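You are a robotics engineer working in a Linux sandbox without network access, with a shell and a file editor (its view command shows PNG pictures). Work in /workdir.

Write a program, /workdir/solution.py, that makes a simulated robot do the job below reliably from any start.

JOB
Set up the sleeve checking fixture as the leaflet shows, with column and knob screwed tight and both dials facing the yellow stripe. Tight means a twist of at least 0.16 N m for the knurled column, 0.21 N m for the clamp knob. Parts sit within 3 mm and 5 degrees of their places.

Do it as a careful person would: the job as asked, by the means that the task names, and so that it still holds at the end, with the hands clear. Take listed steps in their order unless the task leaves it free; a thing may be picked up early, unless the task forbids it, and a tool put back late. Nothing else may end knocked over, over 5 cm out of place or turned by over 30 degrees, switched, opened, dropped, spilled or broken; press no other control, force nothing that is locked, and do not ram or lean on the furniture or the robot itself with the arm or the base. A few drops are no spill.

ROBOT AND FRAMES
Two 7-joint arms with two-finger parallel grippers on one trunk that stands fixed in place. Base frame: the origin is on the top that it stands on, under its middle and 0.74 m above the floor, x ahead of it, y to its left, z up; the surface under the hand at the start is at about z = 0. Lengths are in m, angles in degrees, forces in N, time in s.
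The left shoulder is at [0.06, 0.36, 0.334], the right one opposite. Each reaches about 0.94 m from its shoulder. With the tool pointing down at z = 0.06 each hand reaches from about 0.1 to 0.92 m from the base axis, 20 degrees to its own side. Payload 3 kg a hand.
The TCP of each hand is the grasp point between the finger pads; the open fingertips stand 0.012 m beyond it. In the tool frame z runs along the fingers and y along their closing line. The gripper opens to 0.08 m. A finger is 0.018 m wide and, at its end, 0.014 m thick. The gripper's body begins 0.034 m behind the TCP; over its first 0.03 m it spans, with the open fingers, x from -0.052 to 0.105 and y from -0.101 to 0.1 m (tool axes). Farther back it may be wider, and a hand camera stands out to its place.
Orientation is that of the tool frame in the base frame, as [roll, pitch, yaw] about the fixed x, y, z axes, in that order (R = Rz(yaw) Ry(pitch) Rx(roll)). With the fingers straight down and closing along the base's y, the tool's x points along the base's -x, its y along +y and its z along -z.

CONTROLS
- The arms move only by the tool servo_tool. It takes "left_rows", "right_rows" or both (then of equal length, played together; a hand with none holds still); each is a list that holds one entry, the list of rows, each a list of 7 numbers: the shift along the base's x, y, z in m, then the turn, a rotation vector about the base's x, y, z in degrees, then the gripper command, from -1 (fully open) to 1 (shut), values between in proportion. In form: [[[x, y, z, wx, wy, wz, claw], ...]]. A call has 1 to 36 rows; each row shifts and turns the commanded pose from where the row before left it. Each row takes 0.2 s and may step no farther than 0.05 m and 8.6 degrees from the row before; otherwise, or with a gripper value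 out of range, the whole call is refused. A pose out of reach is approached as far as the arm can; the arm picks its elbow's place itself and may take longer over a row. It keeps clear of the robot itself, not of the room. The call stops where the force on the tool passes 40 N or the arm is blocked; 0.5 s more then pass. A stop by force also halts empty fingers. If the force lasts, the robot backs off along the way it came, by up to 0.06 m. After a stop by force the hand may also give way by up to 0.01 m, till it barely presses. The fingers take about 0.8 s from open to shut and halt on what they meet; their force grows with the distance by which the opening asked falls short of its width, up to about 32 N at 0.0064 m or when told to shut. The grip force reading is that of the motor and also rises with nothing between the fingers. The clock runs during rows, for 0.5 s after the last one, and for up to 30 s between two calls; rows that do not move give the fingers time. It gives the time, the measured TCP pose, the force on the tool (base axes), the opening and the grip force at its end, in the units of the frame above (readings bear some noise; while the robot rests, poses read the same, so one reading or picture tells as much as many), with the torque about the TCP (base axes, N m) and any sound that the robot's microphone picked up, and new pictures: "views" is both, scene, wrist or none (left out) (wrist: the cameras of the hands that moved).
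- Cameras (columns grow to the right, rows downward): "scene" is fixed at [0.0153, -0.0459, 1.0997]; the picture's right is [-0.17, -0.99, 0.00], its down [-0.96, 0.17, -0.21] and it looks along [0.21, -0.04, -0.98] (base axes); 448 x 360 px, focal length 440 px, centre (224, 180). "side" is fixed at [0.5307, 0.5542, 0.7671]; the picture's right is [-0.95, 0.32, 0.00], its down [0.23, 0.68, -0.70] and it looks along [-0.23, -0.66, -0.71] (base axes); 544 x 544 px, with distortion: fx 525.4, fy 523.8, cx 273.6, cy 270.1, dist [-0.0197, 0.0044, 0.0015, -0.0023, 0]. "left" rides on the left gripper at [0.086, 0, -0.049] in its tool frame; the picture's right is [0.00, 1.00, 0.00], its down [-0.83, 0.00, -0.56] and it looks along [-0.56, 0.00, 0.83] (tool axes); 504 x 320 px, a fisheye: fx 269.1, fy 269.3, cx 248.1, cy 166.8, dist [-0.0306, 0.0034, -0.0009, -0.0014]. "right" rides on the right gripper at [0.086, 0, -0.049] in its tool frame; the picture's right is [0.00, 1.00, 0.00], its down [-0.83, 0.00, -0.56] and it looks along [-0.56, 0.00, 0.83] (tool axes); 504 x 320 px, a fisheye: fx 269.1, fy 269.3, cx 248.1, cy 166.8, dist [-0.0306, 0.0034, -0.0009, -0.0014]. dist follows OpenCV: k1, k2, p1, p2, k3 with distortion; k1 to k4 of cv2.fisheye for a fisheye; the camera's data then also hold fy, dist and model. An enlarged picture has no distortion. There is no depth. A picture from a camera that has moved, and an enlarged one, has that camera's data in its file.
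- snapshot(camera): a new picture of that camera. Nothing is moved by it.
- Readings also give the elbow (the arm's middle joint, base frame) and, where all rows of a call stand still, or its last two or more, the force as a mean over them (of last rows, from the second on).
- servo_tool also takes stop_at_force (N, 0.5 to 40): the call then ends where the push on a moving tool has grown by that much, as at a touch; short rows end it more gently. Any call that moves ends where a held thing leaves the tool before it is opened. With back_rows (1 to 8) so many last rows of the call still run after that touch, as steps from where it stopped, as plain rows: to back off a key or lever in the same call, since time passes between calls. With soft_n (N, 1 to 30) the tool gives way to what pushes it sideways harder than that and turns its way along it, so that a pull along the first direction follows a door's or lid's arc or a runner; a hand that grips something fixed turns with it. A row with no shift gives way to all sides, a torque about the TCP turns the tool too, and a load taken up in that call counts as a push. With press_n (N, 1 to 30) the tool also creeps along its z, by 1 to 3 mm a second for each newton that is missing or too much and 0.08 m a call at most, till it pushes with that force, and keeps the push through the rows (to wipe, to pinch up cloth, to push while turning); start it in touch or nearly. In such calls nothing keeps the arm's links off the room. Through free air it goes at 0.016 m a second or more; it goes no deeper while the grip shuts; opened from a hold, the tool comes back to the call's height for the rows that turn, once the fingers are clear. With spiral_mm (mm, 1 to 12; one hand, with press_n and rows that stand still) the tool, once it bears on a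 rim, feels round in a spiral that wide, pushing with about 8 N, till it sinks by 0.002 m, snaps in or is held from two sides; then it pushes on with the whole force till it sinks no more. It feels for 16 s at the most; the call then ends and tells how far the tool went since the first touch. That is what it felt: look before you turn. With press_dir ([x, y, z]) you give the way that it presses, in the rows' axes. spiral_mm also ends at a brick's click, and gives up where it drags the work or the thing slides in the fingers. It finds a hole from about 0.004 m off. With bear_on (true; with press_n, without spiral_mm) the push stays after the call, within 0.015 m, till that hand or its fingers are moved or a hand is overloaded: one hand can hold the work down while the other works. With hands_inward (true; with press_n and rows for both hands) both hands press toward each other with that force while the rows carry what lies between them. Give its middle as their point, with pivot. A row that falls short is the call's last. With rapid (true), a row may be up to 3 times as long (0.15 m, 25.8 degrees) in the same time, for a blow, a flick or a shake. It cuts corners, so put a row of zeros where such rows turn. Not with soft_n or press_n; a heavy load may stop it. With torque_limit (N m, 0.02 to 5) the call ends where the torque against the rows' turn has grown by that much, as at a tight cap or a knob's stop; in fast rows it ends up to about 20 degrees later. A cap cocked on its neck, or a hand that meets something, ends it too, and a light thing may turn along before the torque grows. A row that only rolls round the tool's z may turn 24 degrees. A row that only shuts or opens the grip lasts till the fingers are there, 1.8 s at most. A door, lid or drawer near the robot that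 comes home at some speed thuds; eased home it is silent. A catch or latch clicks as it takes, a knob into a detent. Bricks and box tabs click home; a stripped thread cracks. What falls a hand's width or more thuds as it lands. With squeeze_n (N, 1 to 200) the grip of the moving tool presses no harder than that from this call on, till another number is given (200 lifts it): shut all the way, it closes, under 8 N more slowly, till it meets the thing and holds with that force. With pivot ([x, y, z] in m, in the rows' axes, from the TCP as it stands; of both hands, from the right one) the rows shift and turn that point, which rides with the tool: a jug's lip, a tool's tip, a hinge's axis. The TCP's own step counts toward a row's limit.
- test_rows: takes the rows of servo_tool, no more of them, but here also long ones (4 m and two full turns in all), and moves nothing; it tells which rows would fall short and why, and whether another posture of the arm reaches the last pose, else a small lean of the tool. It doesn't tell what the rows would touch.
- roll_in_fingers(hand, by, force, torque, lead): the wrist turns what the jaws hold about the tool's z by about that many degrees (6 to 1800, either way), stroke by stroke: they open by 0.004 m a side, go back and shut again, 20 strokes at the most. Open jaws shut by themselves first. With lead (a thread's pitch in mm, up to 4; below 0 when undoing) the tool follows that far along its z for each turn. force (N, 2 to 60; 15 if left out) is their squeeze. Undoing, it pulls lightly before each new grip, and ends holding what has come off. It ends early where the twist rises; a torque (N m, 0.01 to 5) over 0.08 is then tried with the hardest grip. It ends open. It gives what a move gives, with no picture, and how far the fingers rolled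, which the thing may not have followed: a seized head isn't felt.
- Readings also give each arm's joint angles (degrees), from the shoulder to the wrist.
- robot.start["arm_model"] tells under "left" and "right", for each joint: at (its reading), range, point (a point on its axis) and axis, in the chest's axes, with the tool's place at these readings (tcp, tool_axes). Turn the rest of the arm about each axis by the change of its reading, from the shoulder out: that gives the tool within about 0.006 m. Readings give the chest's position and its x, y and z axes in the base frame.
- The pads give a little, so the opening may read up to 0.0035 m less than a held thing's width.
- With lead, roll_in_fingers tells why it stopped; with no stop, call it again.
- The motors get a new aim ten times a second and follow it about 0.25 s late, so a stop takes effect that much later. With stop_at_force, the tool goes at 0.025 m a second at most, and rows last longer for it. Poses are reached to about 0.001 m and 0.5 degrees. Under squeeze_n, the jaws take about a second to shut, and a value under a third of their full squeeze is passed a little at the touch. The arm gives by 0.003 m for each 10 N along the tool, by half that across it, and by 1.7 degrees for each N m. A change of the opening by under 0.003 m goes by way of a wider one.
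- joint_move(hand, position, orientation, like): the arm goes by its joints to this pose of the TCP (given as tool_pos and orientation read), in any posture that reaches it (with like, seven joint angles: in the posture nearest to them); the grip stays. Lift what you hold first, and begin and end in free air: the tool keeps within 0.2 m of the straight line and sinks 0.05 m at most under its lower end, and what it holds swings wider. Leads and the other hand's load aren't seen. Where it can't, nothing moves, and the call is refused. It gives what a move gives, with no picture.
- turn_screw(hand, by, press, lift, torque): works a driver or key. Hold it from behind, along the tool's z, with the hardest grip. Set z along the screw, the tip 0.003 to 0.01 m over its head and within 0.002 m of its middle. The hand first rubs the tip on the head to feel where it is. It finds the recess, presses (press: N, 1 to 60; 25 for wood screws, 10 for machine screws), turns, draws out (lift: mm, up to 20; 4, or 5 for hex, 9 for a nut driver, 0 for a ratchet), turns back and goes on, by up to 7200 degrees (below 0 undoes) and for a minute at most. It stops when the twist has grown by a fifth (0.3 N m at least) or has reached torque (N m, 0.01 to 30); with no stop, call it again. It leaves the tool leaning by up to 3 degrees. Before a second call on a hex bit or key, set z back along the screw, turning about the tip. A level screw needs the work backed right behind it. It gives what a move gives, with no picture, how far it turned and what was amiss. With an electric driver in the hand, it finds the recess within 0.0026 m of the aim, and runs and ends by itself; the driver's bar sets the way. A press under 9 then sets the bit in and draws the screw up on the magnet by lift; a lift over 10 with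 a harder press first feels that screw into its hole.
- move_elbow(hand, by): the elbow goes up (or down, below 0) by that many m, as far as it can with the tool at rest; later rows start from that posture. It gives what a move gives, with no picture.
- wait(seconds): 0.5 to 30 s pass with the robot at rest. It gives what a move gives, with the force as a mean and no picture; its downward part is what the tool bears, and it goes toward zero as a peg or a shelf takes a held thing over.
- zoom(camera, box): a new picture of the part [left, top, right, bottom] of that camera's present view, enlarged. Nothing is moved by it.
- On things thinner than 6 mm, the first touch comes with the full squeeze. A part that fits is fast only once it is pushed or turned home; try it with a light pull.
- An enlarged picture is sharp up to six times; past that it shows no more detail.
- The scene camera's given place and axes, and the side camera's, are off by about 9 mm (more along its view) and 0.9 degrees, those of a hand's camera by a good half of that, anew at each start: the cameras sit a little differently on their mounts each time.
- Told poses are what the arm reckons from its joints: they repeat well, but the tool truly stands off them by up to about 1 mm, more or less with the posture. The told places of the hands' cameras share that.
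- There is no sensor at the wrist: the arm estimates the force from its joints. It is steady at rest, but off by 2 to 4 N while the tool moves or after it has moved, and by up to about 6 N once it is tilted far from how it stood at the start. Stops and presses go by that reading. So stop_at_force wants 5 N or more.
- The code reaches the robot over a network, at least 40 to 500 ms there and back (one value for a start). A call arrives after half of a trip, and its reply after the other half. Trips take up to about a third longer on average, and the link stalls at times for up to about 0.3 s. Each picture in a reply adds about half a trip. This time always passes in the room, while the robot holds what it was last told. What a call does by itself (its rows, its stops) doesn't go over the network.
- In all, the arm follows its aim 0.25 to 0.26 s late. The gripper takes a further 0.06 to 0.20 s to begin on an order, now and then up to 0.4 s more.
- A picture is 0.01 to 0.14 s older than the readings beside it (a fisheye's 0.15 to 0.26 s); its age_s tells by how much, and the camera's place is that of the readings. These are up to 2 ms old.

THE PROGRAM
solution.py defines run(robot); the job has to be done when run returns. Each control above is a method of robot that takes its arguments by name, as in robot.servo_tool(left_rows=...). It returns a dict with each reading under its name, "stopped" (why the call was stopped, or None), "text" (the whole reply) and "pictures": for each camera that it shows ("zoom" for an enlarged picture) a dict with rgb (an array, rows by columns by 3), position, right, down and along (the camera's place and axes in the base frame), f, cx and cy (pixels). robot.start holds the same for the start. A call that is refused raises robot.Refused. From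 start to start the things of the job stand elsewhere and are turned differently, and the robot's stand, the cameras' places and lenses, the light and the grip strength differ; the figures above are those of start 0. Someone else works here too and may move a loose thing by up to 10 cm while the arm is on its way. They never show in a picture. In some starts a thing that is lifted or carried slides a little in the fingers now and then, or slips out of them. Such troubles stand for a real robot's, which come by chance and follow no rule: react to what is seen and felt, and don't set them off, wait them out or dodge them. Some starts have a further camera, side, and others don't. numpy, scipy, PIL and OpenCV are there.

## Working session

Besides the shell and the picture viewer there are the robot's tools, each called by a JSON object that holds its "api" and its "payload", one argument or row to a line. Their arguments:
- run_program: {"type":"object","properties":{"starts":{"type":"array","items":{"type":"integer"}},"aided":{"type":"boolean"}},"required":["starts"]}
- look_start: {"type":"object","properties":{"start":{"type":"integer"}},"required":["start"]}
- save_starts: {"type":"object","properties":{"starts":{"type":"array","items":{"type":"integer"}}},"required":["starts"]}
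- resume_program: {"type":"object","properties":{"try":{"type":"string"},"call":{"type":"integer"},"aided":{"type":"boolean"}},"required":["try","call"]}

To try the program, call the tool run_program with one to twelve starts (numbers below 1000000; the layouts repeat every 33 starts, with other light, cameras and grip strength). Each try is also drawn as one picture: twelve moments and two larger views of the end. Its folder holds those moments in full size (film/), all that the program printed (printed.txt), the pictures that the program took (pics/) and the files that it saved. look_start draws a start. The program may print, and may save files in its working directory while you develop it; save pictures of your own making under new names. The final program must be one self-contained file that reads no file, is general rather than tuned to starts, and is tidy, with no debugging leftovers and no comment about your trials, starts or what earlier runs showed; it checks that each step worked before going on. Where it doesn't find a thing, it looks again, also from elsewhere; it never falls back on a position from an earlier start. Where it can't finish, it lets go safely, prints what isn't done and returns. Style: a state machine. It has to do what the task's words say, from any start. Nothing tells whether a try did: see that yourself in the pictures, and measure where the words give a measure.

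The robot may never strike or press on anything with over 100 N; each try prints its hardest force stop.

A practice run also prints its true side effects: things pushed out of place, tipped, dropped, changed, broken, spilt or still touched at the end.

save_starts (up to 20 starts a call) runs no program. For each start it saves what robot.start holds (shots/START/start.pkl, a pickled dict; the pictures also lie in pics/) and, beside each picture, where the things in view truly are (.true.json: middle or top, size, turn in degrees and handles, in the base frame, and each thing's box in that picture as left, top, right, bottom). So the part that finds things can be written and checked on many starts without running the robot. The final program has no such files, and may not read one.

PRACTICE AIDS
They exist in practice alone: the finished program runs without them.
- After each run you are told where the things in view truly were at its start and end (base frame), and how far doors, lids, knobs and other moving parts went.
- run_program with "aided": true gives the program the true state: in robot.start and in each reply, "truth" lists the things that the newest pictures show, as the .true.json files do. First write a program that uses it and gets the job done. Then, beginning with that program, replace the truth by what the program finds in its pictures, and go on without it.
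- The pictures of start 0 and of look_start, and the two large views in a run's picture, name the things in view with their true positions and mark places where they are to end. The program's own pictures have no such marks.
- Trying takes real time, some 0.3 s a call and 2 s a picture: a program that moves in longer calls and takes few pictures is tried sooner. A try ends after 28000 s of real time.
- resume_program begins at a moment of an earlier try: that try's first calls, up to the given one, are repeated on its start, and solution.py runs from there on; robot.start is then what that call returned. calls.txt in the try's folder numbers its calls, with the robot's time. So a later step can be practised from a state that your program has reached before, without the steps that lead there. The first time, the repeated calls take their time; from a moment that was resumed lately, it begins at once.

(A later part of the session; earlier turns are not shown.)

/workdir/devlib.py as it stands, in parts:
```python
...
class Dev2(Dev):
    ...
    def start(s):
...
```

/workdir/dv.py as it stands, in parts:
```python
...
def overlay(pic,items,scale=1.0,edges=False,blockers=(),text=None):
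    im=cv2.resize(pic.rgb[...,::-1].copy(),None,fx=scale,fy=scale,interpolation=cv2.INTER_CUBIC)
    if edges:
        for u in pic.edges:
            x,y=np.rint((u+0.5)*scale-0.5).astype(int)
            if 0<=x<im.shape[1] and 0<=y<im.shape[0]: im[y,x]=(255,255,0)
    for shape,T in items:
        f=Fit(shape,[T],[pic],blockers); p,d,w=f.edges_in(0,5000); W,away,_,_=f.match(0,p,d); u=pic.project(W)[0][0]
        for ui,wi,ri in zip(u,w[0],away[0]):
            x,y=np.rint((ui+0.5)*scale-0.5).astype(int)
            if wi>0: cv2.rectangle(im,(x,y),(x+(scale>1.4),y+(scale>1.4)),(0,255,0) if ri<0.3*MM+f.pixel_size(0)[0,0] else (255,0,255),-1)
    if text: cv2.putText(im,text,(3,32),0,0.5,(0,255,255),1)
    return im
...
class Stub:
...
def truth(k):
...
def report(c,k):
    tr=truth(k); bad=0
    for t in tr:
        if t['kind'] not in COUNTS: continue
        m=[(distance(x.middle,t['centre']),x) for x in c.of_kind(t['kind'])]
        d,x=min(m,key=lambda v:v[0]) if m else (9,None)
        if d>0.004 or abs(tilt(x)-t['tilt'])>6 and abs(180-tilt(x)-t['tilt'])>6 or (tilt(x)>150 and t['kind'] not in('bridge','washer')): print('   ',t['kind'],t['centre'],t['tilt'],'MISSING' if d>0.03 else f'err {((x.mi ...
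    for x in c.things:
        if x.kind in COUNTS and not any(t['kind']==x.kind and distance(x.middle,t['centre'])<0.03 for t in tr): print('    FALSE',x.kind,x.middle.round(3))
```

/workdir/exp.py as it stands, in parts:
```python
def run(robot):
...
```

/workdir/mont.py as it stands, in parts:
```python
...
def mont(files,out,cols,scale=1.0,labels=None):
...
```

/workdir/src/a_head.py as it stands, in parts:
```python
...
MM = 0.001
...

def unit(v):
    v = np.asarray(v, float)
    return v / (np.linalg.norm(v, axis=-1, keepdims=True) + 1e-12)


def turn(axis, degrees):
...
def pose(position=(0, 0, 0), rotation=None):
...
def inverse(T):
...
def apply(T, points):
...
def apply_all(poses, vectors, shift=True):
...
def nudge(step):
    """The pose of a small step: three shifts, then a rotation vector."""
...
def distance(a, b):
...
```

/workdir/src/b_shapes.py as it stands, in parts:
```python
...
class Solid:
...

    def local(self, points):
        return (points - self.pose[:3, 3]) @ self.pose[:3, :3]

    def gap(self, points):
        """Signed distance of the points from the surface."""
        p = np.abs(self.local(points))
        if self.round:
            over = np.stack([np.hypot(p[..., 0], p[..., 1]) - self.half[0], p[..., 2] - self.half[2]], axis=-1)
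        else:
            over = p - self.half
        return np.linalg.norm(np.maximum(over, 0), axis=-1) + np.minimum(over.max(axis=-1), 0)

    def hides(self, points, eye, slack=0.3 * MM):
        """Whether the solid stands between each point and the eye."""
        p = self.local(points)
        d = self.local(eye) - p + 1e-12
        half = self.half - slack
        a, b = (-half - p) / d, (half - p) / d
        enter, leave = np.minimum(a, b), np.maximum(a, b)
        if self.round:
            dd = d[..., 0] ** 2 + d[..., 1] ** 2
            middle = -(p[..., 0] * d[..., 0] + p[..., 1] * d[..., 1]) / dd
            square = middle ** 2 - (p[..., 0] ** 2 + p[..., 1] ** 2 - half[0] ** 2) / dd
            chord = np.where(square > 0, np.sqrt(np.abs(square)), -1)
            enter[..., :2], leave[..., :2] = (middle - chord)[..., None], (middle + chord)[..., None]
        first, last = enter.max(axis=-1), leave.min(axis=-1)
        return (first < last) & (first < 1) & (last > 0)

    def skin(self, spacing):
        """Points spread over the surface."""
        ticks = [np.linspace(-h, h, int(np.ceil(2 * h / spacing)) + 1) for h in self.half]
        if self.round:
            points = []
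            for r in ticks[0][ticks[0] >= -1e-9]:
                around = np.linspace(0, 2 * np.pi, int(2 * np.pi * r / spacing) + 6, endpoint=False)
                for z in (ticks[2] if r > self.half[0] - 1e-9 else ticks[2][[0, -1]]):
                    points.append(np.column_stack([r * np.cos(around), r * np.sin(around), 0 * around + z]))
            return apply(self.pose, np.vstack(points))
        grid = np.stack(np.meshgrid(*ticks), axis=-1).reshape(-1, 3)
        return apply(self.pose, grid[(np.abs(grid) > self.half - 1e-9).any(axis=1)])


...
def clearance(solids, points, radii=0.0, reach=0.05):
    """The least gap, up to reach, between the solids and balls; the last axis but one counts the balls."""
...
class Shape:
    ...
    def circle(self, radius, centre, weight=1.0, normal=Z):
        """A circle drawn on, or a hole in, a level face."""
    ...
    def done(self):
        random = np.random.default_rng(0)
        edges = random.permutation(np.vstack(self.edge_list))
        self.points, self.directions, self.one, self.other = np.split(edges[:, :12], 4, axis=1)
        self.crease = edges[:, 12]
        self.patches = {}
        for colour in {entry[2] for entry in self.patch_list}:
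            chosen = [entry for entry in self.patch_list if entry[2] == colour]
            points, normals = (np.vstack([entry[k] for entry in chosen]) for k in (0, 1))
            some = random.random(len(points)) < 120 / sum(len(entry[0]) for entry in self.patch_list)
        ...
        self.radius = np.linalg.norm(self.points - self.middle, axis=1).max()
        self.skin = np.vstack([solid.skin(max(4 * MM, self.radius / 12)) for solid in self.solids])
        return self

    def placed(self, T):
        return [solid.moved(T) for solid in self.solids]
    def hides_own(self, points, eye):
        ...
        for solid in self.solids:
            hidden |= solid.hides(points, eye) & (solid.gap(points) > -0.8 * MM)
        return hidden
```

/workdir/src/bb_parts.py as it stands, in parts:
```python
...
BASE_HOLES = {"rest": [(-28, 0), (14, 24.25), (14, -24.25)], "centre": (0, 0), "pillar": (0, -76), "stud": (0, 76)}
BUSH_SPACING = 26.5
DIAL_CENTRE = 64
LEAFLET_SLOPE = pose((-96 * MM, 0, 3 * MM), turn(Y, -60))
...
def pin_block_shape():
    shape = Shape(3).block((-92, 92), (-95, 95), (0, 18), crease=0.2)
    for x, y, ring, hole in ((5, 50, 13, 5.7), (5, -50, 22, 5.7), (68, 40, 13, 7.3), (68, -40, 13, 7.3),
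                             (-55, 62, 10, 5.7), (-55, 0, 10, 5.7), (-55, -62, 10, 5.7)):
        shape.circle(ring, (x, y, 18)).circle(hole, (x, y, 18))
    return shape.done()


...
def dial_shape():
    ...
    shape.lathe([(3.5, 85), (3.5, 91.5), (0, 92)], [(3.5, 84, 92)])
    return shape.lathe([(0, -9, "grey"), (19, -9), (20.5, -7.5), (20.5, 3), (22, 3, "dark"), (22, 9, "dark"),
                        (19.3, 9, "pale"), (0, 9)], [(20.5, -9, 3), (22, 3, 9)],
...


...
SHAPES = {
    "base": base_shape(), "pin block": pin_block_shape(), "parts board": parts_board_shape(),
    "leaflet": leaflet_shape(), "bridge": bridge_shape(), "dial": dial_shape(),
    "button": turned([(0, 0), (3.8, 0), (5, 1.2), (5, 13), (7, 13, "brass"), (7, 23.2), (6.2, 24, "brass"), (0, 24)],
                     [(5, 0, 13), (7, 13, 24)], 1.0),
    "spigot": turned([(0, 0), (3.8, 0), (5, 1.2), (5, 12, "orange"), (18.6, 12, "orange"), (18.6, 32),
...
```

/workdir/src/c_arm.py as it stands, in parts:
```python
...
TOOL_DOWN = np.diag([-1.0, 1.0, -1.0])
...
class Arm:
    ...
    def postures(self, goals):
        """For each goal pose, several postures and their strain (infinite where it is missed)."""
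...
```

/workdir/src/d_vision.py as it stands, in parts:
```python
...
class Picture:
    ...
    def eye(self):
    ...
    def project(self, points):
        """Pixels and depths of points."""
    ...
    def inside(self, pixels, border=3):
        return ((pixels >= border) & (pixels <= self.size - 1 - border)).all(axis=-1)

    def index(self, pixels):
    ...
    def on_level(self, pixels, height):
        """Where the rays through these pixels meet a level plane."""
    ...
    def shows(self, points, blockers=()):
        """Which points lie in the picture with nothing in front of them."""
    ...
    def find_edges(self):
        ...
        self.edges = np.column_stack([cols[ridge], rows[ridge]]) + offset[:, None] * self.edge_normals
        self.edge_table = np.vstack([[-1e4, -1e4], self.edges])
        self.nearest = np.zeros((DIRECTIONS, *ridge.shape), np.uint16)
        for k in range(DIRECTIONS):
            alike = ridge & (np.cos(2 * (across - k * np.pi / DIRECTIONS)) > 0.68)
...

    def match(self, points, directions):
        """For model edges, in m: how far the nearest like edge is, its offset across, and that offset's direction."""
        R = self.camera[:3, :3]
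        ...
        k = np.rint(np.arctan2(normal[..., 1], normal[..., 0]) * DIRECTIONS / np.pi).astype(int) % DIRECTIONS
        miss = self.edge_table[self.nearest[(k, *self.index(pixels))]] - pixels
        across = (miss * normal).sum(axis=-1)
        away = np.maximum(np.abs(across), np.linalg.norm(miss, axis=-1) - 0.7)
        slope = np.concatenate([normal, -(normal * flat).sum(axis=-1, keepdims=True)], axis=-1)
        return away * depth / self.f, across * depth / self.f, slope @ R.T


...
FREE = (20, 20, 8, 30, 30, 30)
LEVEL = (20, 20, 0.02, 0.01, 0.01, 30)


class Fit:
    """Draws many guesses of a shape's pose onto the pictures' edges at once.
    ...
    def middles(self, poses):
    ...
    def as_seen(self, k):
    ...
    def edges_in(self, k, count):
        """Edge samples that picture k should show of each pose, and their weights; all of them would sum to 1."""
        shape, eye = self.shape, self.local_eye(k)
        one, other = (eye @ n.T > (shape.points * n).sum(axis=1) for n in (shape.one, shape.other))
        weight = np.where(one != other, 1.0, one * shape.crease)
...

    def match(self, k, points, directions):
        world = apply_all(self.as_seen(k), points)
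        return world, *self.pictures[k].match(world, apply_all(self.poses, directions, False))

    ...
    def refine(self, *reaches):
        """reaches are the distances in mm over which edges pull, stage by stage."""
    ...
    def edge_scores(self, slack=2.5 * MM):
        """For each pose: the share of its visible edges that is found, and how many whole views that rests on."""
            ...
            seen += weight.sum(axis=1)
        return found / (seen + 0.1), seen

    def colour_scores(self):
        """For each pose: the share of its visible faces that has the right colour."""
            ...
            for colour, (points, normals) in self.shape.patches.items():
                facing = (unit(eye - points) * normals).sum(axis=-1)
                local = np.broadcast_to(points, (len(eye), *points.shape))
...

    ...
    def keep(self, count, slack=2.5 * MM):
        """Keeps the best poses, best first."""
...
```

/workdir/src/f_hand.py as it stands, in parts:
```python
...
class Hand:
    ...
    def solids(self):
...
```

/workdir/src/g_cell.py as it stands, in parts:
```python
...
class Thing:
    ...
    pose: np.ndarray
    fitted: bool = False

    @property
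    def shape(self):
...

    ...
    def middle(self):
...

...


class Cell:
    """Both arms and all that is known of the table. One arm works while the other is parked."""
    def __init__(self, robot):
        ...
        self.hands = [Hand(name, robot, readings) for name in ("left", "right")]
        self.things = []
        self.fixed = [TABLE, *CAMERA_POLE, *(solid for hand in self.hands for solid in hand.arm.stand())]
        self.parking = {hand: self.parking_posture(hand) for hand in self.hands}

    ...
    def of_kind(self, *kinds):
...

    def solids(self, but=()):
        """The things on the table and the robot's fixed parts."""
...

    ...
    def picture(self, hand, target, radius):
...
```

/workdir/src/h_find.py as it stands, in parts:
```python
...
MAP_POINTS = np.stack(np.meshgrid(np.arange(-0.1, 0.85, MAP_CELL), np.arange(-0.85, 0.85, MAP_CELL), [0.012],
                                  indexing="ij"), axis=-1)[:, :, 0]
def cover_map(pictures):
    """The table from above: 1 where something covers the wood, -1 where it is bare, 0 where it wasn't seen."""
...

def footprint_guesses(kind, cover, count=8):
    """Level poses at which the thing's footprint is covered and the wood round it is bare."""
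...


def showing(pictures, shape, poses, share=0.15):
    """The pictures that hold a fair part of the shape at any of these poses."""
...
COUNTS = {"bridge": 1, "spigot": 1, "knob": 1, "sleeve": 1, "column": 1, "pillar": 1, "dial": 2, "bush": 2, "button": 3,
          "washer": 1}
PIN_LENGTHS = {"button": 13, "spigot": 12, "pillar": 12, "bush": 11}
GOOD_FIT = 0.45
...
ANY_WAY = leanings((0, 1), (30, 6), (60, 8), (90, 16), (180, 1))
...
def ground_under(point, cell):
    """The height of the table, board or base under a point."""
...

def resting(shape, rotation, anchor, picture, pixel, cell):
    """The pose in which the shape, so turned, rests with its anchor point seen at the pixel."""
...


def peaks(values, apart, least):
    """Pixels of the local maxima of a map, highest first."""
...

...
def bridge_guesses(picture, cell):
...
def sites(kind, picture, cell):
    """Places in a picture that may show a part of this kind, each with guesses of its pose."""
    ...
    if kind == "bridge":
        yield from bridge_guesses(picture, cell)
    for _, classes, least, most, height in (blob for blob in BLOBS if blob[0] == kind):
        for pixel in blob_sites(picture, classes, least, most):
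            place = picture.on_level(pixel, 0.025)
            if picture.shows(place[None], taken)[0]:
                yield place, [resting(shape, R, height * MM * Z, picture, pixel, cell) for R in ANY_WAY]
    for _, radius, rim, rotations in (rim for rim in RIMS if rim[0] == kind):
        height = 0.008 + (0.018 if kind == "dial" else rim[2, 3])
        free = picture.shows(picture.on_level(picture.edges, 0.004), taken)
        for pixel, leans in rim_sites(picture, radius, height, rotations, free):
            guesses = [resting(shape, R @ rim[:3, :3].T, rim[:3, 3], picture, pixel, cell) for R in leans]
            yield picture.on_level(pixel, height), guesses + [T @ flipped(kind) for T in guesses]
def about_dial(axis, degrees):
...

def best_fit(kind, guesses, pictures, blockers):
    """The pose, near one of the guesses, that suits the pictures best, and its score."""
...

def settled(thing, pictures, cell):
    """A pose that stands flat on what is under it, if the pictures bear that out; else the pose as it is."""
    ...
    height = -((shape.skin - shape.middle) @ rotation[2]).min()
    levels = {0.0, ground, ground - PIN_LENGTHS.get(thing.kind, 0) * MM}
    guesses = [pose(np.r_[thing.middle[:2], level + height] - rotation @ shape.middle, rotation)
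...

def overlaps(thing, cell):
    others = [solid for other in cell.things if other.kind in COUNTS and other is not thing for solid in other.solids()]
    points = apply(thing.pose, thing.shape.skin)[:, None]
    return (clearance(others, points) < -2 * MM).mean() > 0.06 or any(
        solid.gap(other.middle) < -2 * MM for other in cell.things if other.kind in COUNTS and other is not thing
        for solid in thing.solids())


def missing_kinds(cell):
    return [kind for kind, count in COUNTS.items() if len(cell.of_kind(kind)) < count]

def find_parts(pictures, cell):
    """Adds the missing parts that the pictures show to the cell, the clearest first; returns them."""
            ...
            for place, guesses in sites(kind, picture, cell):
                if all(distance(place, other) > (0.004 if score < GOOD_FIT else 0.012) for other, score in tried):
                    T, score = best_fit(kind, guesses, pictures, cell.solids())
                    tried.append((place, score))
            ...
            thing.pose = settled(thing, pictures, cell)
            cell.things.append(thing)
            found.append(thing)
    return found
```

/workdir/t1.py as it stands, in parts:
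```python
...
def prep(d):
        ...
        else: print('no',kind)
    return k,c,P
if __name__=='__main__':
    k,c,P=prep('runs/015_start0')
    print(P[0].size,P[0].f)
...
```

View /workdir/tmp/a.png

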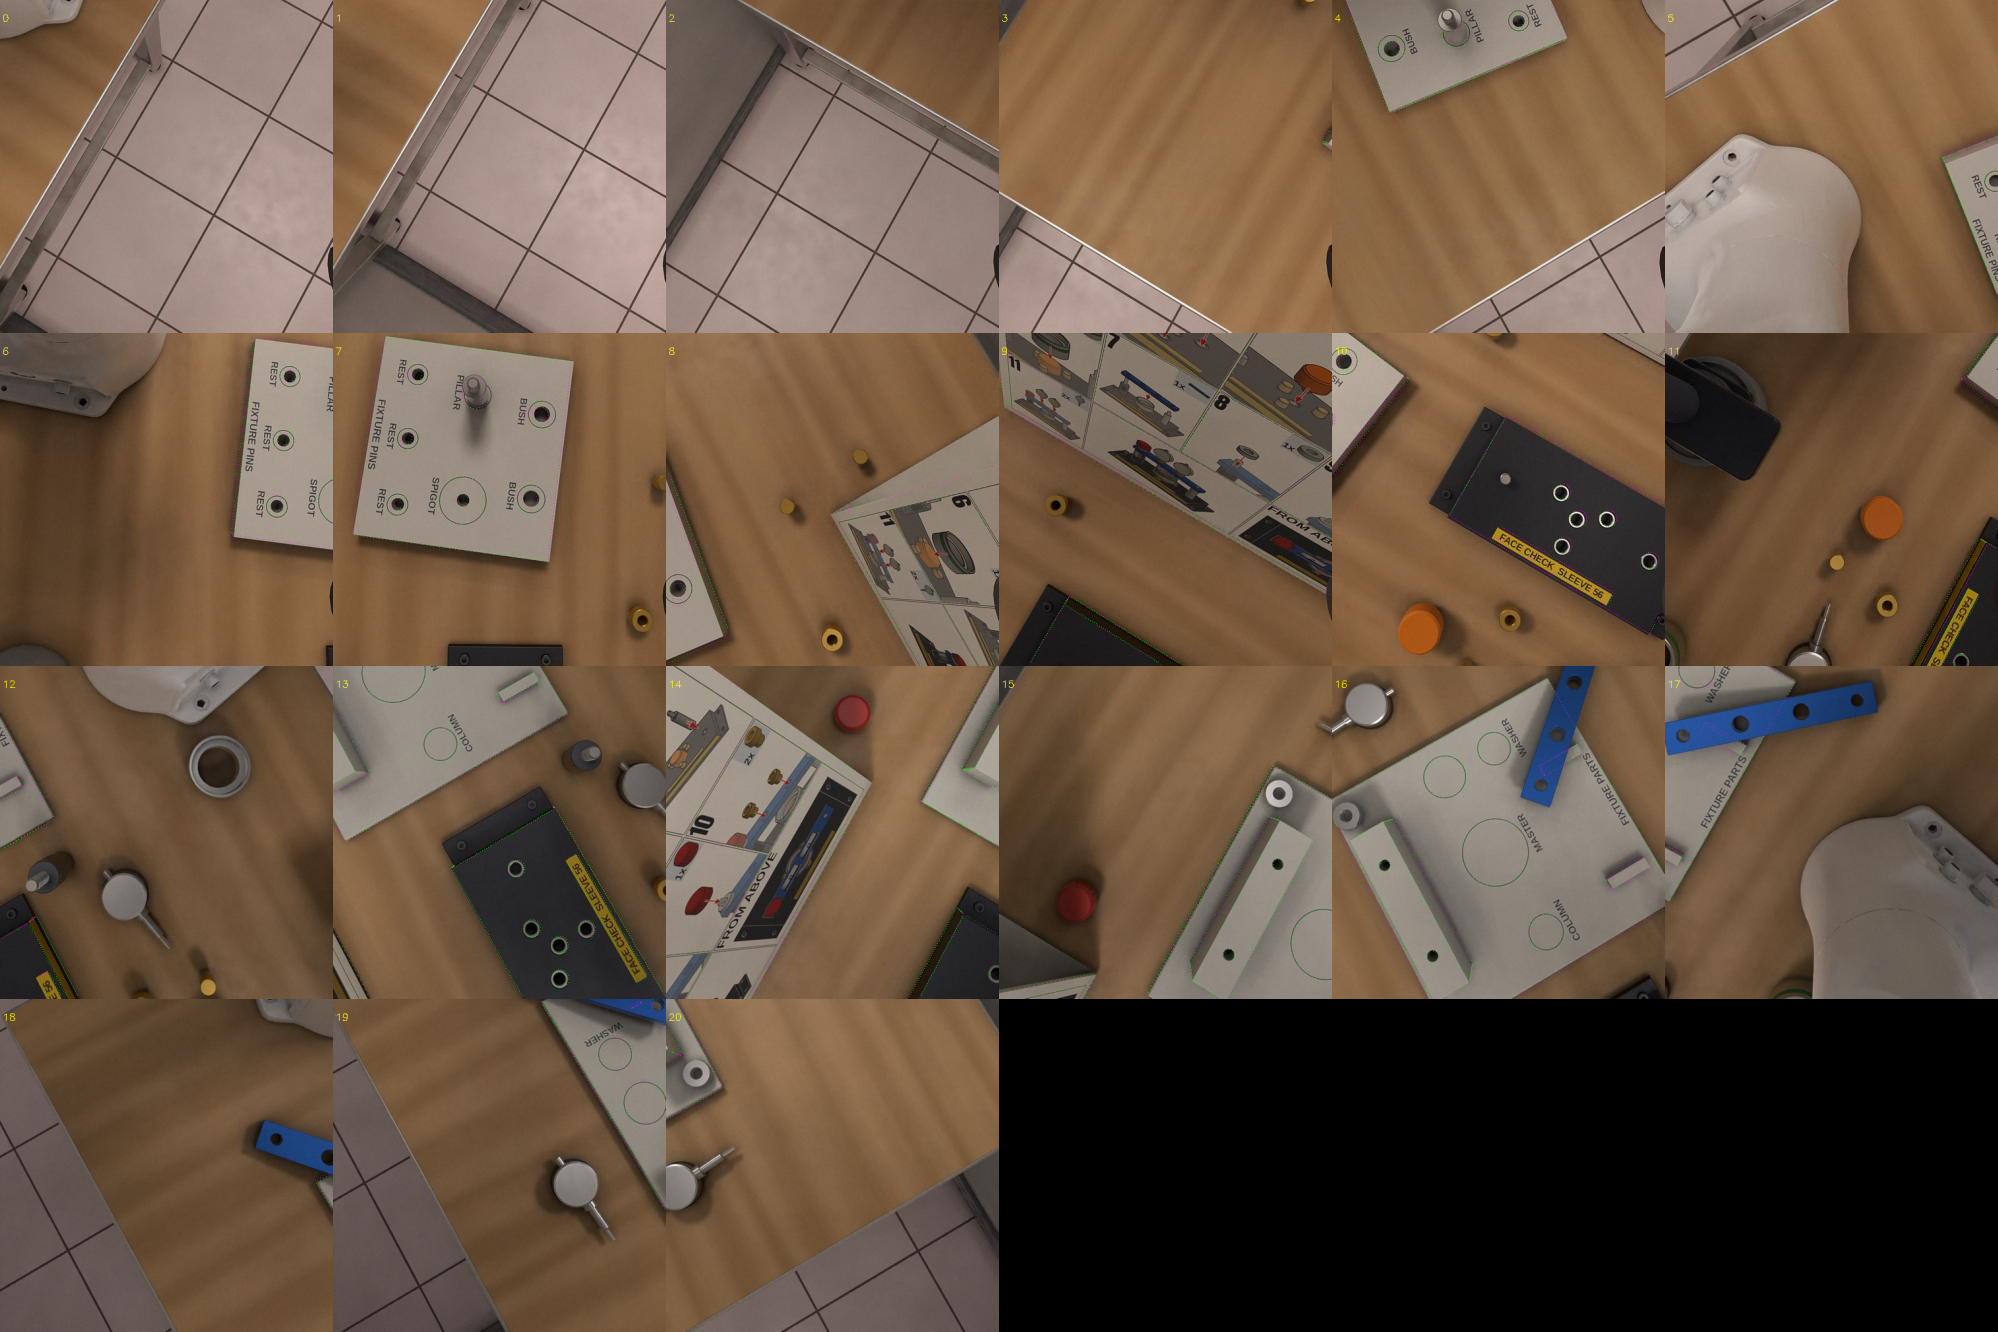

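```bash
cd /workdir && cat > t3.py <<'EOF'
from t1 import *
k,c,P=prep('runs/015_start0')
out=[]
def crop(p,shape,T,txt,R=0.06):
    im=overlay(p,[(shape,T)],2,edges=True,blockers=c.solids()); u=p.project(apply(T,shape.middle))[0]*2
    im=cv2.getRectSubPix(im,(300,300),tuple(map(float,u))); cv2.putText(im,txt,(3,14),0,0.5,(0,255,255),1); return im
for t in truth(k):
    if t['kind'] in('pillar','washer','dial','column','sleeve'):
        kind=t['kind']; sh=SHAPES[kind]
        near=[(i,pl,g) for i,p in enumerate(P) for pl,g in sites(kind,p,c) if distance(pl[:2],t['centre'][:2])<0.03]
        print(kind,[(i,((pl-t['centre'])*1e3).round(),len(g)) for i,pl,g in near])
        if kind=='dial': G=[pose(t['centre'],turn(Z,a)@turn(Y,b))@pose(-sh.middle) for a in range(0,360,10) for b in (90,-90)]
        else: G=[pose(np.array(t['centre'])-sh.middle)]
        pics=showing(P,sh,G,0.4); f=Fit(sh,G,pics,c.solids()).refine(3,1.5,0.7).keep(1)
        print('  true fit',f.score,f.edge_scores(),f.colour_scores(),((f.middles(f.poses)[0]-t['centre'])*1e3).round(1), [round(best_fit(kind,g,P,c.solids())[1],2) for i,pl,g in near])
        for j,p in enumerate(pics[:3]): out.append(crop(p,sh,f.as_seen(j)[0],kind))
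mont(out,'tmp/a.png',5)
EOF
python3 t3.py
```

```text
pillar [(4, array([-0., 14., 30.]), 2), (4, array([-1.,  2., 30.]), 2)]
  true fit [0.61104964] (array([0.61104964]), array([2.])) [1.] [ 0.3 -0.1  0. ] [np.float64(0.25), np.float64(0.61)]
sleeve [(12, array([ 1.,  0., 23.]), 6)]
  true fit [0.73356141] (array([0.73356141]), array([1.])) [1.] [-1.4  0.3 -2.4] [np.float64(0.71)]
washer [(15, array([0., 1., 4.]), 6), (16, array([-0., -1.,  4.]), 6), (20, array([1., 1., 4.]), 6)]
  true fit [0.6982914] (array([0.6982914]), array([2.89932886])) [1.] [ 0.1 -0.2 -2.3] [np.float64(0.69), np.float64(0.7), np.float64(0.7)]
dial [(12, array([ -2., -20.,  17.]), 6), (13, array([  9., -20.,  17.]), 6)]
  true fit [0.51593627] (array([0.51593627]), array([2.3923311])) [0.96660785] [-0.5  1.6 -1.8] [np.float64(0.46), np.float64(0.5)]
dial [(16, array([-22.,   3.,  17.]), 6), (19, array([-20.,  -3.,  17.]), 6), (20, array([-13.,  -0.,  17.]), 6)]
  true fit [0.55144074] (array([0.55144074]), array([2.77675864])) [1.] [ 0.7  0.6 -1.8] [np.float64(0.49), np.float64(0.54), np.float64(0.56)]
column [(12, array([ 11.,   0., -20.]), 32), (12, array([-4., -0., 23.]), 2), (13, array([ -6.,   2., -20.]), 32), (13, array([ 2.,  1., 23.]), 2)]
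  true fit [0.81938979] (array([0.81938979]), array([2.])) [1.] [ 0.   0.1 -2.4] [np.float64(0.3), np.float64(0.82), np.float64(0.82), np.float64(0.82)]
```

View /workdir/tmp/a.png

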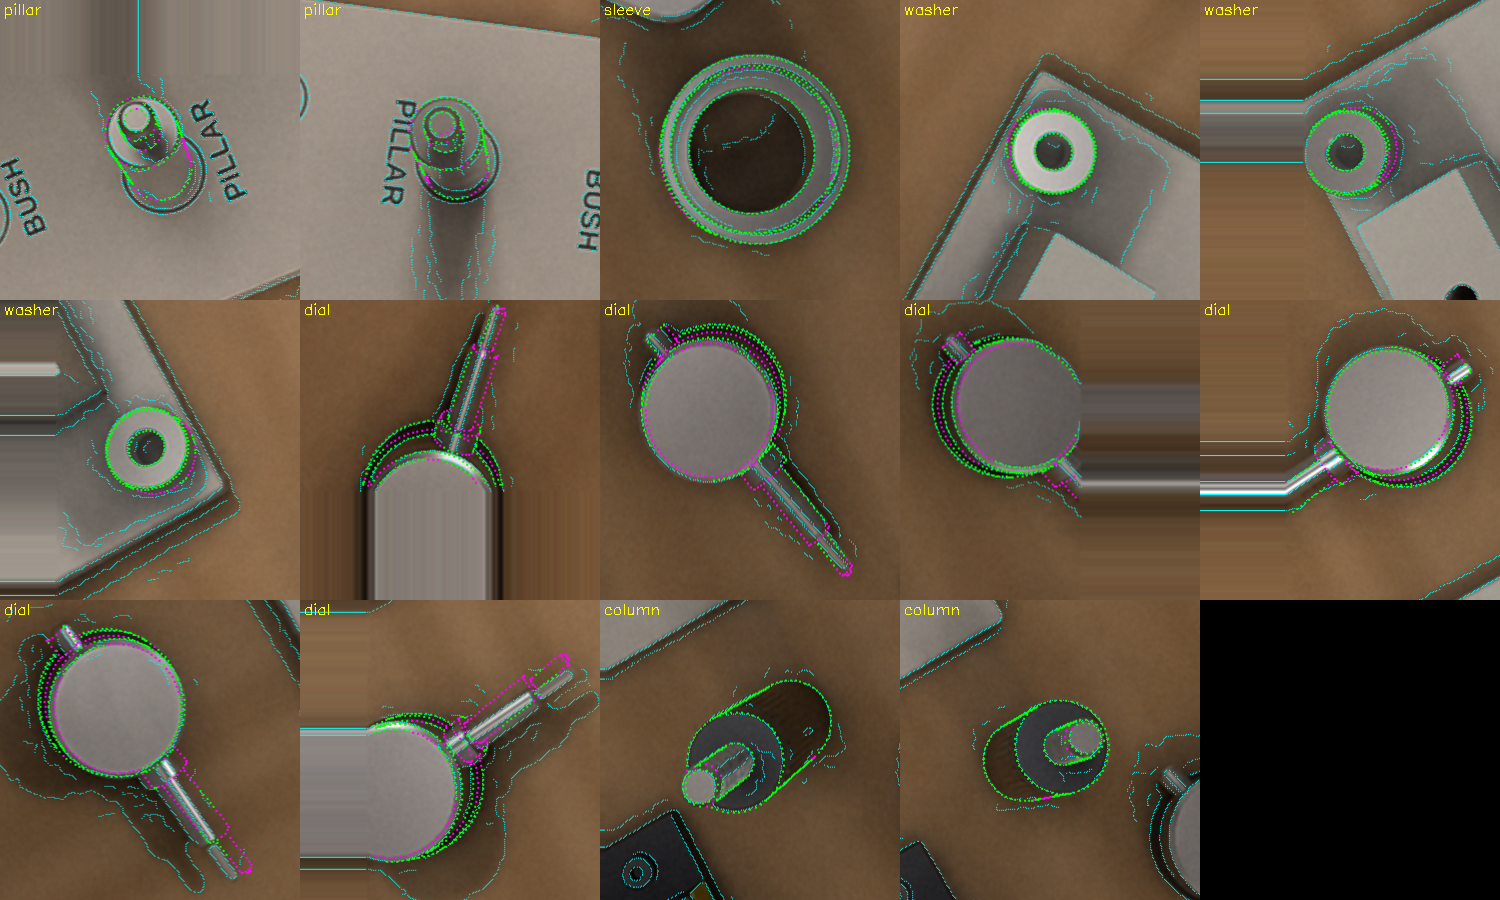

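```bash
cd /workdir && python3 - <<'EOF'
p='src/d_vision.py'; s=open(p).read()
s=s.replace("""        self.edge_table = np.vstack([[-1e4, -1e4], self.edges])
""","""        self.edge_table = np.vstack([[-1e4, -1e4], self.edges])
        self.claimed = np.zeros(len(self.edge_table), bool)
""")
s=s.replace('''    def match(self, points, directions):
        """For model''','''    def claim(self, shape, T):
        """Marks the edges that this thing accounts for, so that they aren't taken for a loose part."""
        if self.inside(self.project(apply(T, shape.points))[0]).sum() < 20:
            return
        fit = Fit(shape, [T], [self], spread=FIXED, samples=400).refine(2, 1)
        points, directions, weight = (values[0] for values in fit.edges_in(0, len(shape.points)))
        lines = np.zeros(self.rgb.shape[:2], np.uint8)
        ends = points[weight > 0, None] + 1.7 * MM * directions[weight > 0, None] * [[-1], [1]]
        pixels, depth = self.project(apply(fit.as_seen(0)[0], ends))
        if len(pixels):
            cv2.polylines(lines, np.rint(pixels).astype(np.int32), False, 1, int(2 + MM * self.f / depth.mean()))
            self.claimed[1:] |= lines[self.index(self.edges)] > 0

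    def match(self, points, directions, loose):
        """For model''')
s=s.replace("""        miss = self.edge_table[self.nearest[(k, *self.index(pixels))]] - pixels
""","""        nearest = self.nearest[(k, *self.index(pixels))]
        miss = self.edge_table[nearest * ~(loose & self.claimed[nearest])] - pixels
""")
s=s.replace("""LEVEL = (20, 20, 0.02, 0.01, 0.01, 30)
""","""LEVEL = (20, 20, 0.02, 0.01, 0.01, 30)
FIXED = (0.02, 0.02, 0.02, 0.01, 0.01, 0.01)
""")
s=s.replace("apply_all(self.poses, directions, False))","apply_all(self.poses, directions, False), self.shape.loose)")
open(p,'w').write(s)
p='src/b_shapes.py'; s=open(p).read()
s=s.replace("""        self.skin = np.vstack([solid.skin(max""","""        self.loose = self.radius < 0.1
        self.skin = np.vstack([solid.skin(max""")
s=s.replace("""for solid in self.solids]


    def hides_own""","""for solid in self.solids]

    def hides_own""")
open(p,'w').write(s)
p='src/bb_parts.py'; s=open(p).read()
s=s.replace('''[(0, -9, "grey"), (19, -9), (20.5, -7.5), (20.5, 3)''','''[(0, -9, "grey"), (20.3, -9), (20.5, 3)''')
open(p,'w').write(s)
p='src/h_find.py'; s=open(p).read()
s=s.replace("""        free = picture.shows(picture.on_level(picture.edges, 0.004), taken)
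""","""        free = picture.shows(picture.on_level(picture.edges, 0.004), taken) & ~picture.claimed[1:]
""")
s=s.replace("levels = {0.0, ground,","levels = {ground,")
s=s.replace("""                if all(distance(place, other) > (0.004 if score < GOOD_FIT else 0.012) for other, score in tried):
""","""                if cell.on_table(place) and all(distance(place, other) > (0.004 if score < GOOD_FIT else 0.012)
                                                for other, score in tried):
""")
s=s.replace('''def footprint_guesses(''','''def table_outline(pictures):
    bare = cv2.morphologyEx((cover_map(pictures) < 0).astype(np.uint8), cv2.MORPH_OPEN, np.ones((4, 4), np.uint8))
    return cv2.convexHull(MAP_POINTS[bare > 0][:, :2].astype(np.float32))


def footprint_guesses(''')
s=s.replace("""            cell.things.append(thing)
            found""","""            thing.score = score
            cell.things.append(thing)
            found""")
open(p,'w').write(s)
p='src/g_cell.py'; s=open(p).read()
s=s.replace("""    fitted: bool = False
""","""    score: float = 0.0
    fitted: bool = False
""")
s=s.replace("""        self.things = []
""","""        self.things, self.outline = [], None
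""")
s=s.replace('''    def solids(self, but=()):''','''    def on_table(self, point, margin=5 * MM):
        return cv2.pointPolygonTest(self.outline, (float(point[0]), float(point[1])), True) > margin

    def solids(self, but=()):''')
open(p,'w').write(s)
p='dv.py'; s=open(p).read()
s=s.replace("""        for u in pic.edges:
            x,y=np.rint((u+0.5)*scale-0.5).astype(int)
            if 0<=x<im.shape[1] and 0<=y<im.shape[0]: im[y,x]=(255,255,0)""","""        for u,cl in zip(pic.edges,pic.claimed[1:]):
            x,y=np.rint((u+0.5)*scale-0.5).astype(int)
            if 0<=x<im.shape[1] and 0<=y<im.shape[0]: im[y,x]=(0,0,255) if cl else (255,255,0)""")
s=s.replace("print('    FALSE',x.kind,x.middle.round(3))","print('    FALSE',x.kind,x.middle.round(3),round(x.score,2))")
open(p,'w').write(s)
p='t1.py'; s=open(p).read()
s=s.replace("    return k,c,P","""    c.outline=table_outline(P)
    for p in P:
        for t in c.of_kind('base','pin block','parts board'): p.claim(t.shape,t.pose)
    return k,c,P""")
open(p,'w').write(s)
EOF
cat > t2.py <<'EOF'
from t1 import *
import cProfile,pstats
def go(d):
    k,c,P=prep(d)
    t=time.time(); find_parts(P,c); print(d,'  time',round(time.time()-t,1),' '.join(f'{x.kind[:3]}{x.score:.2f}' for x in c.things if x.kind in COUNTS)); report(c,k)
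if len(sys.argv)>1:
    cProfile.run('go("runs/015_start0")','tmp/prof'); pstats.Stats('tmp/prof').sort_stats('cumtime').print_stats(28)
else:
  for d in sorted(glob.glob('runs/015_start*')): go(d)
EOF
python3 t2.py x | cut -c1-150 | grep -v '^$'
```

```text
runs/015_start0   time 69.4 col0.82 bri0.82 spi0.77 but0.76 kno0.73 bus0.72 sle0.71 bus0.69 but0.67 but0.66 was0.66 dia0.50 pil0.50 dia0.49
    pillar [0.308, 0.283, 0.05] 0 MISSING
    dial [0.196, -0.144, 0.009] 90 err [-3.5  0.5  5.4] tilt 109
    knob [0.565, -0.294, 0.01] 0 err [ 0.7 -0.5  6.1] tilt 10
    FALSE pillar [ 0.533 -0.162  0.039] 0.5
Wed Dec 23 20:41:09 2026    tmp/prof
         19836391 function calls (19836297 primitive calls) in 83.072 seconds
   Ordered by: cumulative time
   List reduced from 610 to 28 due to restriction <28>
   ncalls  tottime  percall  cumtime  percall filename:lineno(function)
        1    0.000    0.000   83.155   83.155 {built-in method builtins.exec}
        1    0.006    0.006   83.155   83.155 <string>:1(<module>)
        1    0.004    0.004   83.149   83.149 /workdir/t2.py:3(go)
        1    0.046    0.046   69.352   69.352 <string>:1337(find_parts)
      354    0.017    0.000   44.312    0.125 <string>:1291(best_fit)
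      675    0.059    0.000   27.453    0.041 <string>:708(refine)
     5548    1.519    0.000   25.031    0.005 <string>:689(edges_in)
     1072    0.113    0.000   23.751    0.022 <string>:1261(sites)
      653    0.012    0.000   21.218    0.032 <string>:770(keep)
      653    0.011    0.000   21.183    0.032 <string>:767(scores)
     8905    0.893    0.000   20.784    0.002 <string>:571(shows)
  1201169   18.438    0.000   18.438    0.000 {method 'reduce' of 'numpy.ufunc' objects}
   385067    5.095    0.000   18.436    0.000 <string>:98(gap)
    22092    0.379    0.000   15.700    0.001 <string>:1197(resting)
        1    0.005    0.005   13.785   13.785 /workdir/t1.py:2(prep)
    51316    5.192    0.000   13.747    0.000 <string>:107(hides)
     4077    2.013    0.000   12.946    0.003 <string>:716(step)
    22104    0.645    0.000   12.855    0.001 <string>:1190(ground_under)
      653    0.161    0.000   12.516    0.019 <string>:740(edge_scores)
     8005    0.213    0.000   10.898    0.001 <string>:269(hides_own)
      653    0.290    0.000    8.655    0.013 <string>:751(colour_scores)
   458639    0.354    0.000    8.569    0.000 {method 'max' of 'numpy.ndarray' objects}
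    12970    0.088    0.000    8.287    0.001 <string>:701(match)
    12970    3.677    0.000    7.329    0.001 <string>:625(match)
        4    0.003    0.001    6.157    1.539 <string>:1118(find_large)
        1    0.003    0.003    5.809    5.809 /workdir/dv.py:26(loadrun)
```

```bash
cd /workdir && python3 - <<'EOF'
p='src/b_shapes.py'; s=open(p).read()
a=s.index("    def local(self, points):"); b=s.index("    def skin(self, spacing):")
s=s[:a]+'''    def local(self, points):
        """The x, y and z of the points in the solid's frame."""
        points = np.asarray(points, float)
        turned_back = self.pose[:3, :3].T @ (points - self.pose[:3, 3]).reshape(-1, 3).T
        return turned_back.reshape(3, *points.shape[:-1])

    def gap(self, points):
        """Signed distance of the points from the surface."""
        x, y, z = np.abs(self.local(points))
        if self.round:
            x, y = np.sqrt(x * x + y * y), 0.0
        x, y, z = x - self.half[0], y - self.half[1], z - self.half[2]
        outside = np.sqrt(np.maximum(x, 0) ** 2 + np.maximum(y, 0) ** 2 + np.maximum(z, 0) ** 2)
        return outside + np.minimum(np.maximum(np.maximum(x, y), z), 0)

    def hides(self, points, eye, slack=0.3 * MM):
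        """Whether the solid stands between each point and the eye."""
        starts, half = self.local(points), self.half - slack
        ways = [end - start + 1e-12 for start, end in zip(starts, self.local(eye))]
        first, last = 0.0, 1.0
        for k in (2,) if self.round else (0, 1, 2):
            middle, reach = -starts[k] / ways[k], half[k] / np.abs(ways[k])
            first, last = np.maximum(first, middle - reach), np.minimum(last, middle + reach)
        if self.round:
            (x, y, _), (dx, dy, _) = starts, ways
            length = dx * dx + dy * dy
            middle = -(x * dx + y * dy) / length
            reach = np.sqrt(np.maximum(middle ** 2 - (x * x + y * y - half[0] ** 2) / length, 0))
            first, last = np.maximum(first, middle - reach), np.minimum(last, middle + reach)
        return first < last

'''+s[b:]
s=s.replace("""            hidden |= solid.hides(points, eye) & (solid.gap(points) > -0.8 * MM)
        return hidden""","""            hidden |= solid.hides(points, eye)
        return hidden""") if False else s
open(p,'w').write(s)

p='src/d_vision.py'; s=open(p).read()
s=s.replace("""        return ((pixels >= border) & (pixels <= self.size - 1 - border)).all(axis=-1)""",
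"""        column, row = pixels[..., 0], pixels[..., 1]
        return (column >= border) & (row >= border) & (column < self.size[0] - border) & (row < self.size[1] - border)""")
s=s.replace("""        across = (miss * normal).sum(axis=-1)
        away = np.maximum(np.abs(across), np.linalg.norm(miss, axis=-1) - 0.7)
        slope = np.concatenate([normal, -(normal * flat).sum(axis=-1, keepdims=True)], axis=-1)""",
"""        across = dot(miss, normal)
        away = np.maximum(np.abs(across), np.sqrt(dot(miss, miss)) - 0.7)
        slope = np.concatenate([normal, -dot(normal, flat)[..., None]], axis=-1)""")
s=s.replace("facing = (unit(eye - points) * normals).sum(axis=-1)","facing = dot(unit(eye - points), normals)")
s=s.replace("eye @ n.T > (shape.points * n).sum(axis=1)","eye @ n.T > dot(shape.points, n)")
s=s.replace("return found / (seen + 0.1), seen","return found / (seen + 0.15), seen")
open(p,'w').write(s)

p='src/a_head.py'; s=open(p).read()
s=s.replace('''def unit(v):
    v = np.asarray(v, float)
    return v / (np.linalg.norm(v, axis=-1, keepdims=True) + 1e-12)
''','''def dot(a, b):
    return np.einsum("...i,...i->...", a, b)


def unit(v):
    v = np.asarray(v, float)
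    return v / (np.sqrt(dot(v, v))[..., None] + 1e-12)
''')
open(p,'w').write(s)

p='src/bb_parts.py'; s=open(p).read()
s=s.replace('''BUSH_SPACING = 26.5
''','''PIN_BLOCK_HOLES = [("pillar", 5, 50, 13), ("spigot", 5, -50, 22), ("bush", 68, 40, 13), ("bush", 68, -40, 13),
                   ("button", -55, 62, 10), ("button", -55, 0, 10), ("button", -55, -62, 10)]
BUSH_SPACING = 26.5
''')
a=s.index("    for x, y, ring, hole in ((5, 50"); b=s.index("    return shape.done()",a)
s=s[:a]+'''    for kind, x, y, ring in PIN_BLOCK_HOLES:
        shape.circle(ring, (x, y, 18)).circle(7.3 if kind == "bush" else 5.7, (x, y, 18))
'''+s[b:]
open(p,'w').write(s)

p='src/h_find.py'; s=open(p).read()
a=s.index("def resting("); b=s.index("def peaks(")
s=s[:a]+'''def resting(shape, rotations, anchor, picture, pixel, cell):
    """The poses in which the shape, so turned, rests with its anchor point seen at the pixel."""
    rises = -((shape.skin - anchor) @ rotations[:, 2].T).min(axis=0)
    ground = ground_under(picture.on_level(pixel, np.median(rises) + 0.01), cell)
    return [pose(picture.on_level(pixel, rise + ground) - R @ anchor, R) for R, rise in zip(rotations, rises)]


'''+s[b:]
s=s.replace("""            if picture.shows(place[None], taken)[0]:
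                yield place, [resting(shape, R, height * MM * Z, picture, pixel, cell) for R in ANY_WAY]""",
"""            if cell.on_table(place) and picture.shows(place[None], taken)[0]:
                yield place, resting(shape, ANY_WAY, height * MM * Z, picture, pixel, cell)""")
s=s.replace("guesses = [resting(shape, R @ rim[:3, :3].T, rim[:3, 3], picture, pixel, cell) for R in leans]","guesses = resting(shape, leans @ rim[:3, :3].T, rim[:3, 3], picture, pixel, cell)")
s=s.replace('''        yield from bridge_guesses(picture, cell)
''','''        yield from bridge_guesses(picture, cell)
    for block, (owner, x, y, _) in itertools.product(cell.of_kind("pin block"), PIN_BLOCK_HOLES):
        stored = block.pose @ pose(MM * np.array([x, y, 18 - PIN_LENGTHS[owner]]))
        if owner == kind and picture.shows(apply(stored, shape.middle)[None])[0]:
            yield apply(stored, shape.middle), [stored]
''')
a=s.index("def best_fit("); b=s.index("def settled(")
s=s[:a]+'''def shaken(T, shape, count=16):
    """The pose and some that lie a little off it."""
    about = pose(shape.middle)
    steps = np.random.default_rng(1).normal(size=(count, 6)) * np.repeat([0.7 * MM, 0.06], 3)
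    return [T] + [T @ about @ nudge(step) @ inverse(about) for step in steps]


def best_fit(kind, guesses, pictures, blockers, samples=120):
    """The pose, near one of the guesses, that suits the pictures best, and its score."""
    shape = SHAPES[kind]
    pictures = showing(pictures, shape, guesses)[-4:]
    fit = Fit(shape, guesses, pictures, blockers, samples=60).refine(4, 2).keep(3)
    if kind == "dial" and fit.score[0] > 0.15:
        spins = [T @ about_dial(X, degrees) for T in fit.poses[:2] for degrees in range(0, 360, 10)]
        fit = Fit(shape, spins, pictures, blockers).refine(2).keep(3)
    if fit.score[0] > 0.25:
        fit = Fit(shape, [*fit.poses[1:], *shaken(fit.poses[0], shape)], pictures, blockers, samples=samples)
        fit.refine(1.5, 0.7).keep(1)
    return fit.poses[0], fit.score[0]


'''+s[b:]
a=s.index("def overlaps("); b=s.index("def missing_kinds(")
s=s[:a]+'''def overlaps(thing, cell):
    """Whether the thing would share its room with another part, the leaflet or the robot."""
    others = [other for other in cell.of_kind("leaflet", *COUNTS) if other is not thing]
    sunk = clearance([solid for other in others for solid in other.solids()],
                     apply(thing.pose, thing.shape.skin)[:, None]) < -2 * MM
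    return (sunk.mean() > 0.06 or clearance(cell.fixed, thing.middle[None]) < -4 * MM
            or any(clearance(thing.solids(), other.middle[None]) < -2 * MM for other in others))


'''+s[b:]
open(p,'w').write(s)
EOF
python3 t2.py x | cut -c1-150 | grep -v '^$' | head -30;  python3 t2.py
```

```text
runs/015_start0   time 26.1 col0.80 bri0.79 but0.76 spi0.75 kno0.72 bus0.72 sle0.71 bus0.69 was0.66 but0.66 but0.65 dia0.54 dia0.51 pil0.46
    button [0.565, 0.208, 0.012] 0 err [ 2.3 -0.8 -3.8] tilt 6
    pillar [0.308, 0.283, 0.05] 0 MISSING
    dial [0.196, -0.144, 0.009] 90 err [-3.4  0.5  5. ] tilt 108
    knob [0.565, -0.294, 0.01] 0 err [ 0.7 -0.5  6.3] tilt 9
    FALSE pillar [0.295 0.037 0.036] 0.46
Wed Dec 23 20:42:37 2026    tmp/prof
         7061956 function calls (7061859 primitive calls) in 36.015 seconds
   Ordered by: cumulative time
   List reduced from 613 to 28 due to restriction <28>
   ncalls  tottime  percall  cumtime  percall filename:lineno(function)
        1    0.000    0.000   36.022   36.022 {built-in method builtins.exec}
        1    0.004    0.004   36.022   36.022 <string>:1(<module>)
        1    0.003    0.003   36.018   36.018 /workdir/t2.py:3(go)
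        1    0.022    0.022   26.148   26.148 <string>:1358(find_parts)
      361    0.012    0.000   19.927    0.055 <string>:1311(best_fit)
      551    0.032    0.000   13.774    0.025 <string>:717(refine)
        1    0.004    0.004    9.863    9.863 /workdir/t1.py:2(prep)
     4493    1.021    0.000    9.693    0.002 <string>:698(edges_in)
      529    0.007    0.000    8.340    0.016 <string>:779(keep)
      529    0.006    0.000    8.319    0.016 <string>:776(scores)
     7477    0.572    0.000    7.938    0.001 <string>:580(shows)
     3339    1.277    0.000    7.838    0.002 <string>:725(step)
     1046    0.025    0.000    5.486    0.005 <string>:1270(sites)
        1    0.003    0.003    5.357    5.357 /workdir/dv.py:26(loadrun)
    10507    0.050    0.000    5.025    0.000 <string>:710(match)
      529    0.100    0.000    5.009    0.009 <string>:749(edge_scores)
       45    0.006    0.000    4.764    0.106 /workdir/dv.py:5(loadpic)
    10507    2.539    0.000    4.399    0.000 <string>:634(match)
       45    0.048    0.001    4.271    0.095 <string>:534(__init__)
runs/015_start0   time 33.8 col0.80 bri0.79 but0.76 spi0.75 kno0.72 bus0.72 sle0.71 bus0.69 was0.66 but0.66 but0.65 dia0.54 dia0.51 pil0.46
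    button [0.565, 0.208, 0.012] 0 err [ 2.3 -0.8 -3.8] tilt 6
    pillar [0.308, 0.283, 0.05] 0 MISSING
    dial [0.196, -0.144, 0.009] 90 err [-3.4  0.5  5. ] tilt 108
    knob [0.565, -0.294, 0.01] 0 err [ 0.7 -0.5  6.3] tilt 9
    FALSE pillar [0.295 0.037 0.036] 0.46
runs/015_start26   time 25.9 spi0.78 was0.77 bus0.72 bri0.71 kno0.71 but0.70 but0.66 bus0.65 but0.60 pil0.58 dia0.56 sle0.54 col0.53 dia0.51
    pillar [0.293, 0.199, 0.05] 0 err [ 2.   1.4 13.6] tilt 5
    sleeve [0.412, -0.57, 0.02] 10 err [-1.4 -1.7 -5. ] tilt 0
    dial [0.187, -0.233, 0.009] 90 err [-2.2  0.7 -3.5] tilt 95
```

```bash
cd /workdir && python3 - <<'EOF'
from dv import *
s=pickle.load(open('shots/0/start.pkl','rb'))
print(s['arm_model']['left']['range'], s['arm_model']['left']['axis'][6])
c=Cell(Stub(0)); h=c.hands[0]
T=np.array([pose([0.35,0,0.1],turn(Z,a)@TOOL_DOWN) for a in range(0,360,15)])
t=time.time(); q,st=h.arm.postures(T); print(time.time()-t, st.min(1).round(1))
EOF
ls runs/015_start0; cat runs/012_start0/calls.txt | tail -8 | cut -c1-400; grep -n "roll_in" -A3 runs/0*/printed.txt | head -20 | cut -c1-600
```

```text
[[-164.0, 164.0], [-99.0, 99.0], [-164.0, 164.0], [6.0, 174.0], [-164.0, 164.0], [-33.0, 179.0], [-209.0, 119.0]] [0.0, 0.0, 1.0]
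0.043126583099365234 [0.  0.  0.  0.  0.3 0.9 0.9 0.4 0.1 0.  0.  0.  0.  0.  0.  0.  0.  0.
 0.  0.  0.  0.  0.  0. ]
calls.txt
film
film.png
log.txt
piclog.pkl
pics
printed.txt
solution.py
38 66.8 s zoom
39 69.4 s joint_move
40 69.5 s zoom
41 72.3 s joint_move
42 74.5 s joint_move
43 77.5 s joint_move
44 80.9 s joint_move
45 83.9 s joint_move
```

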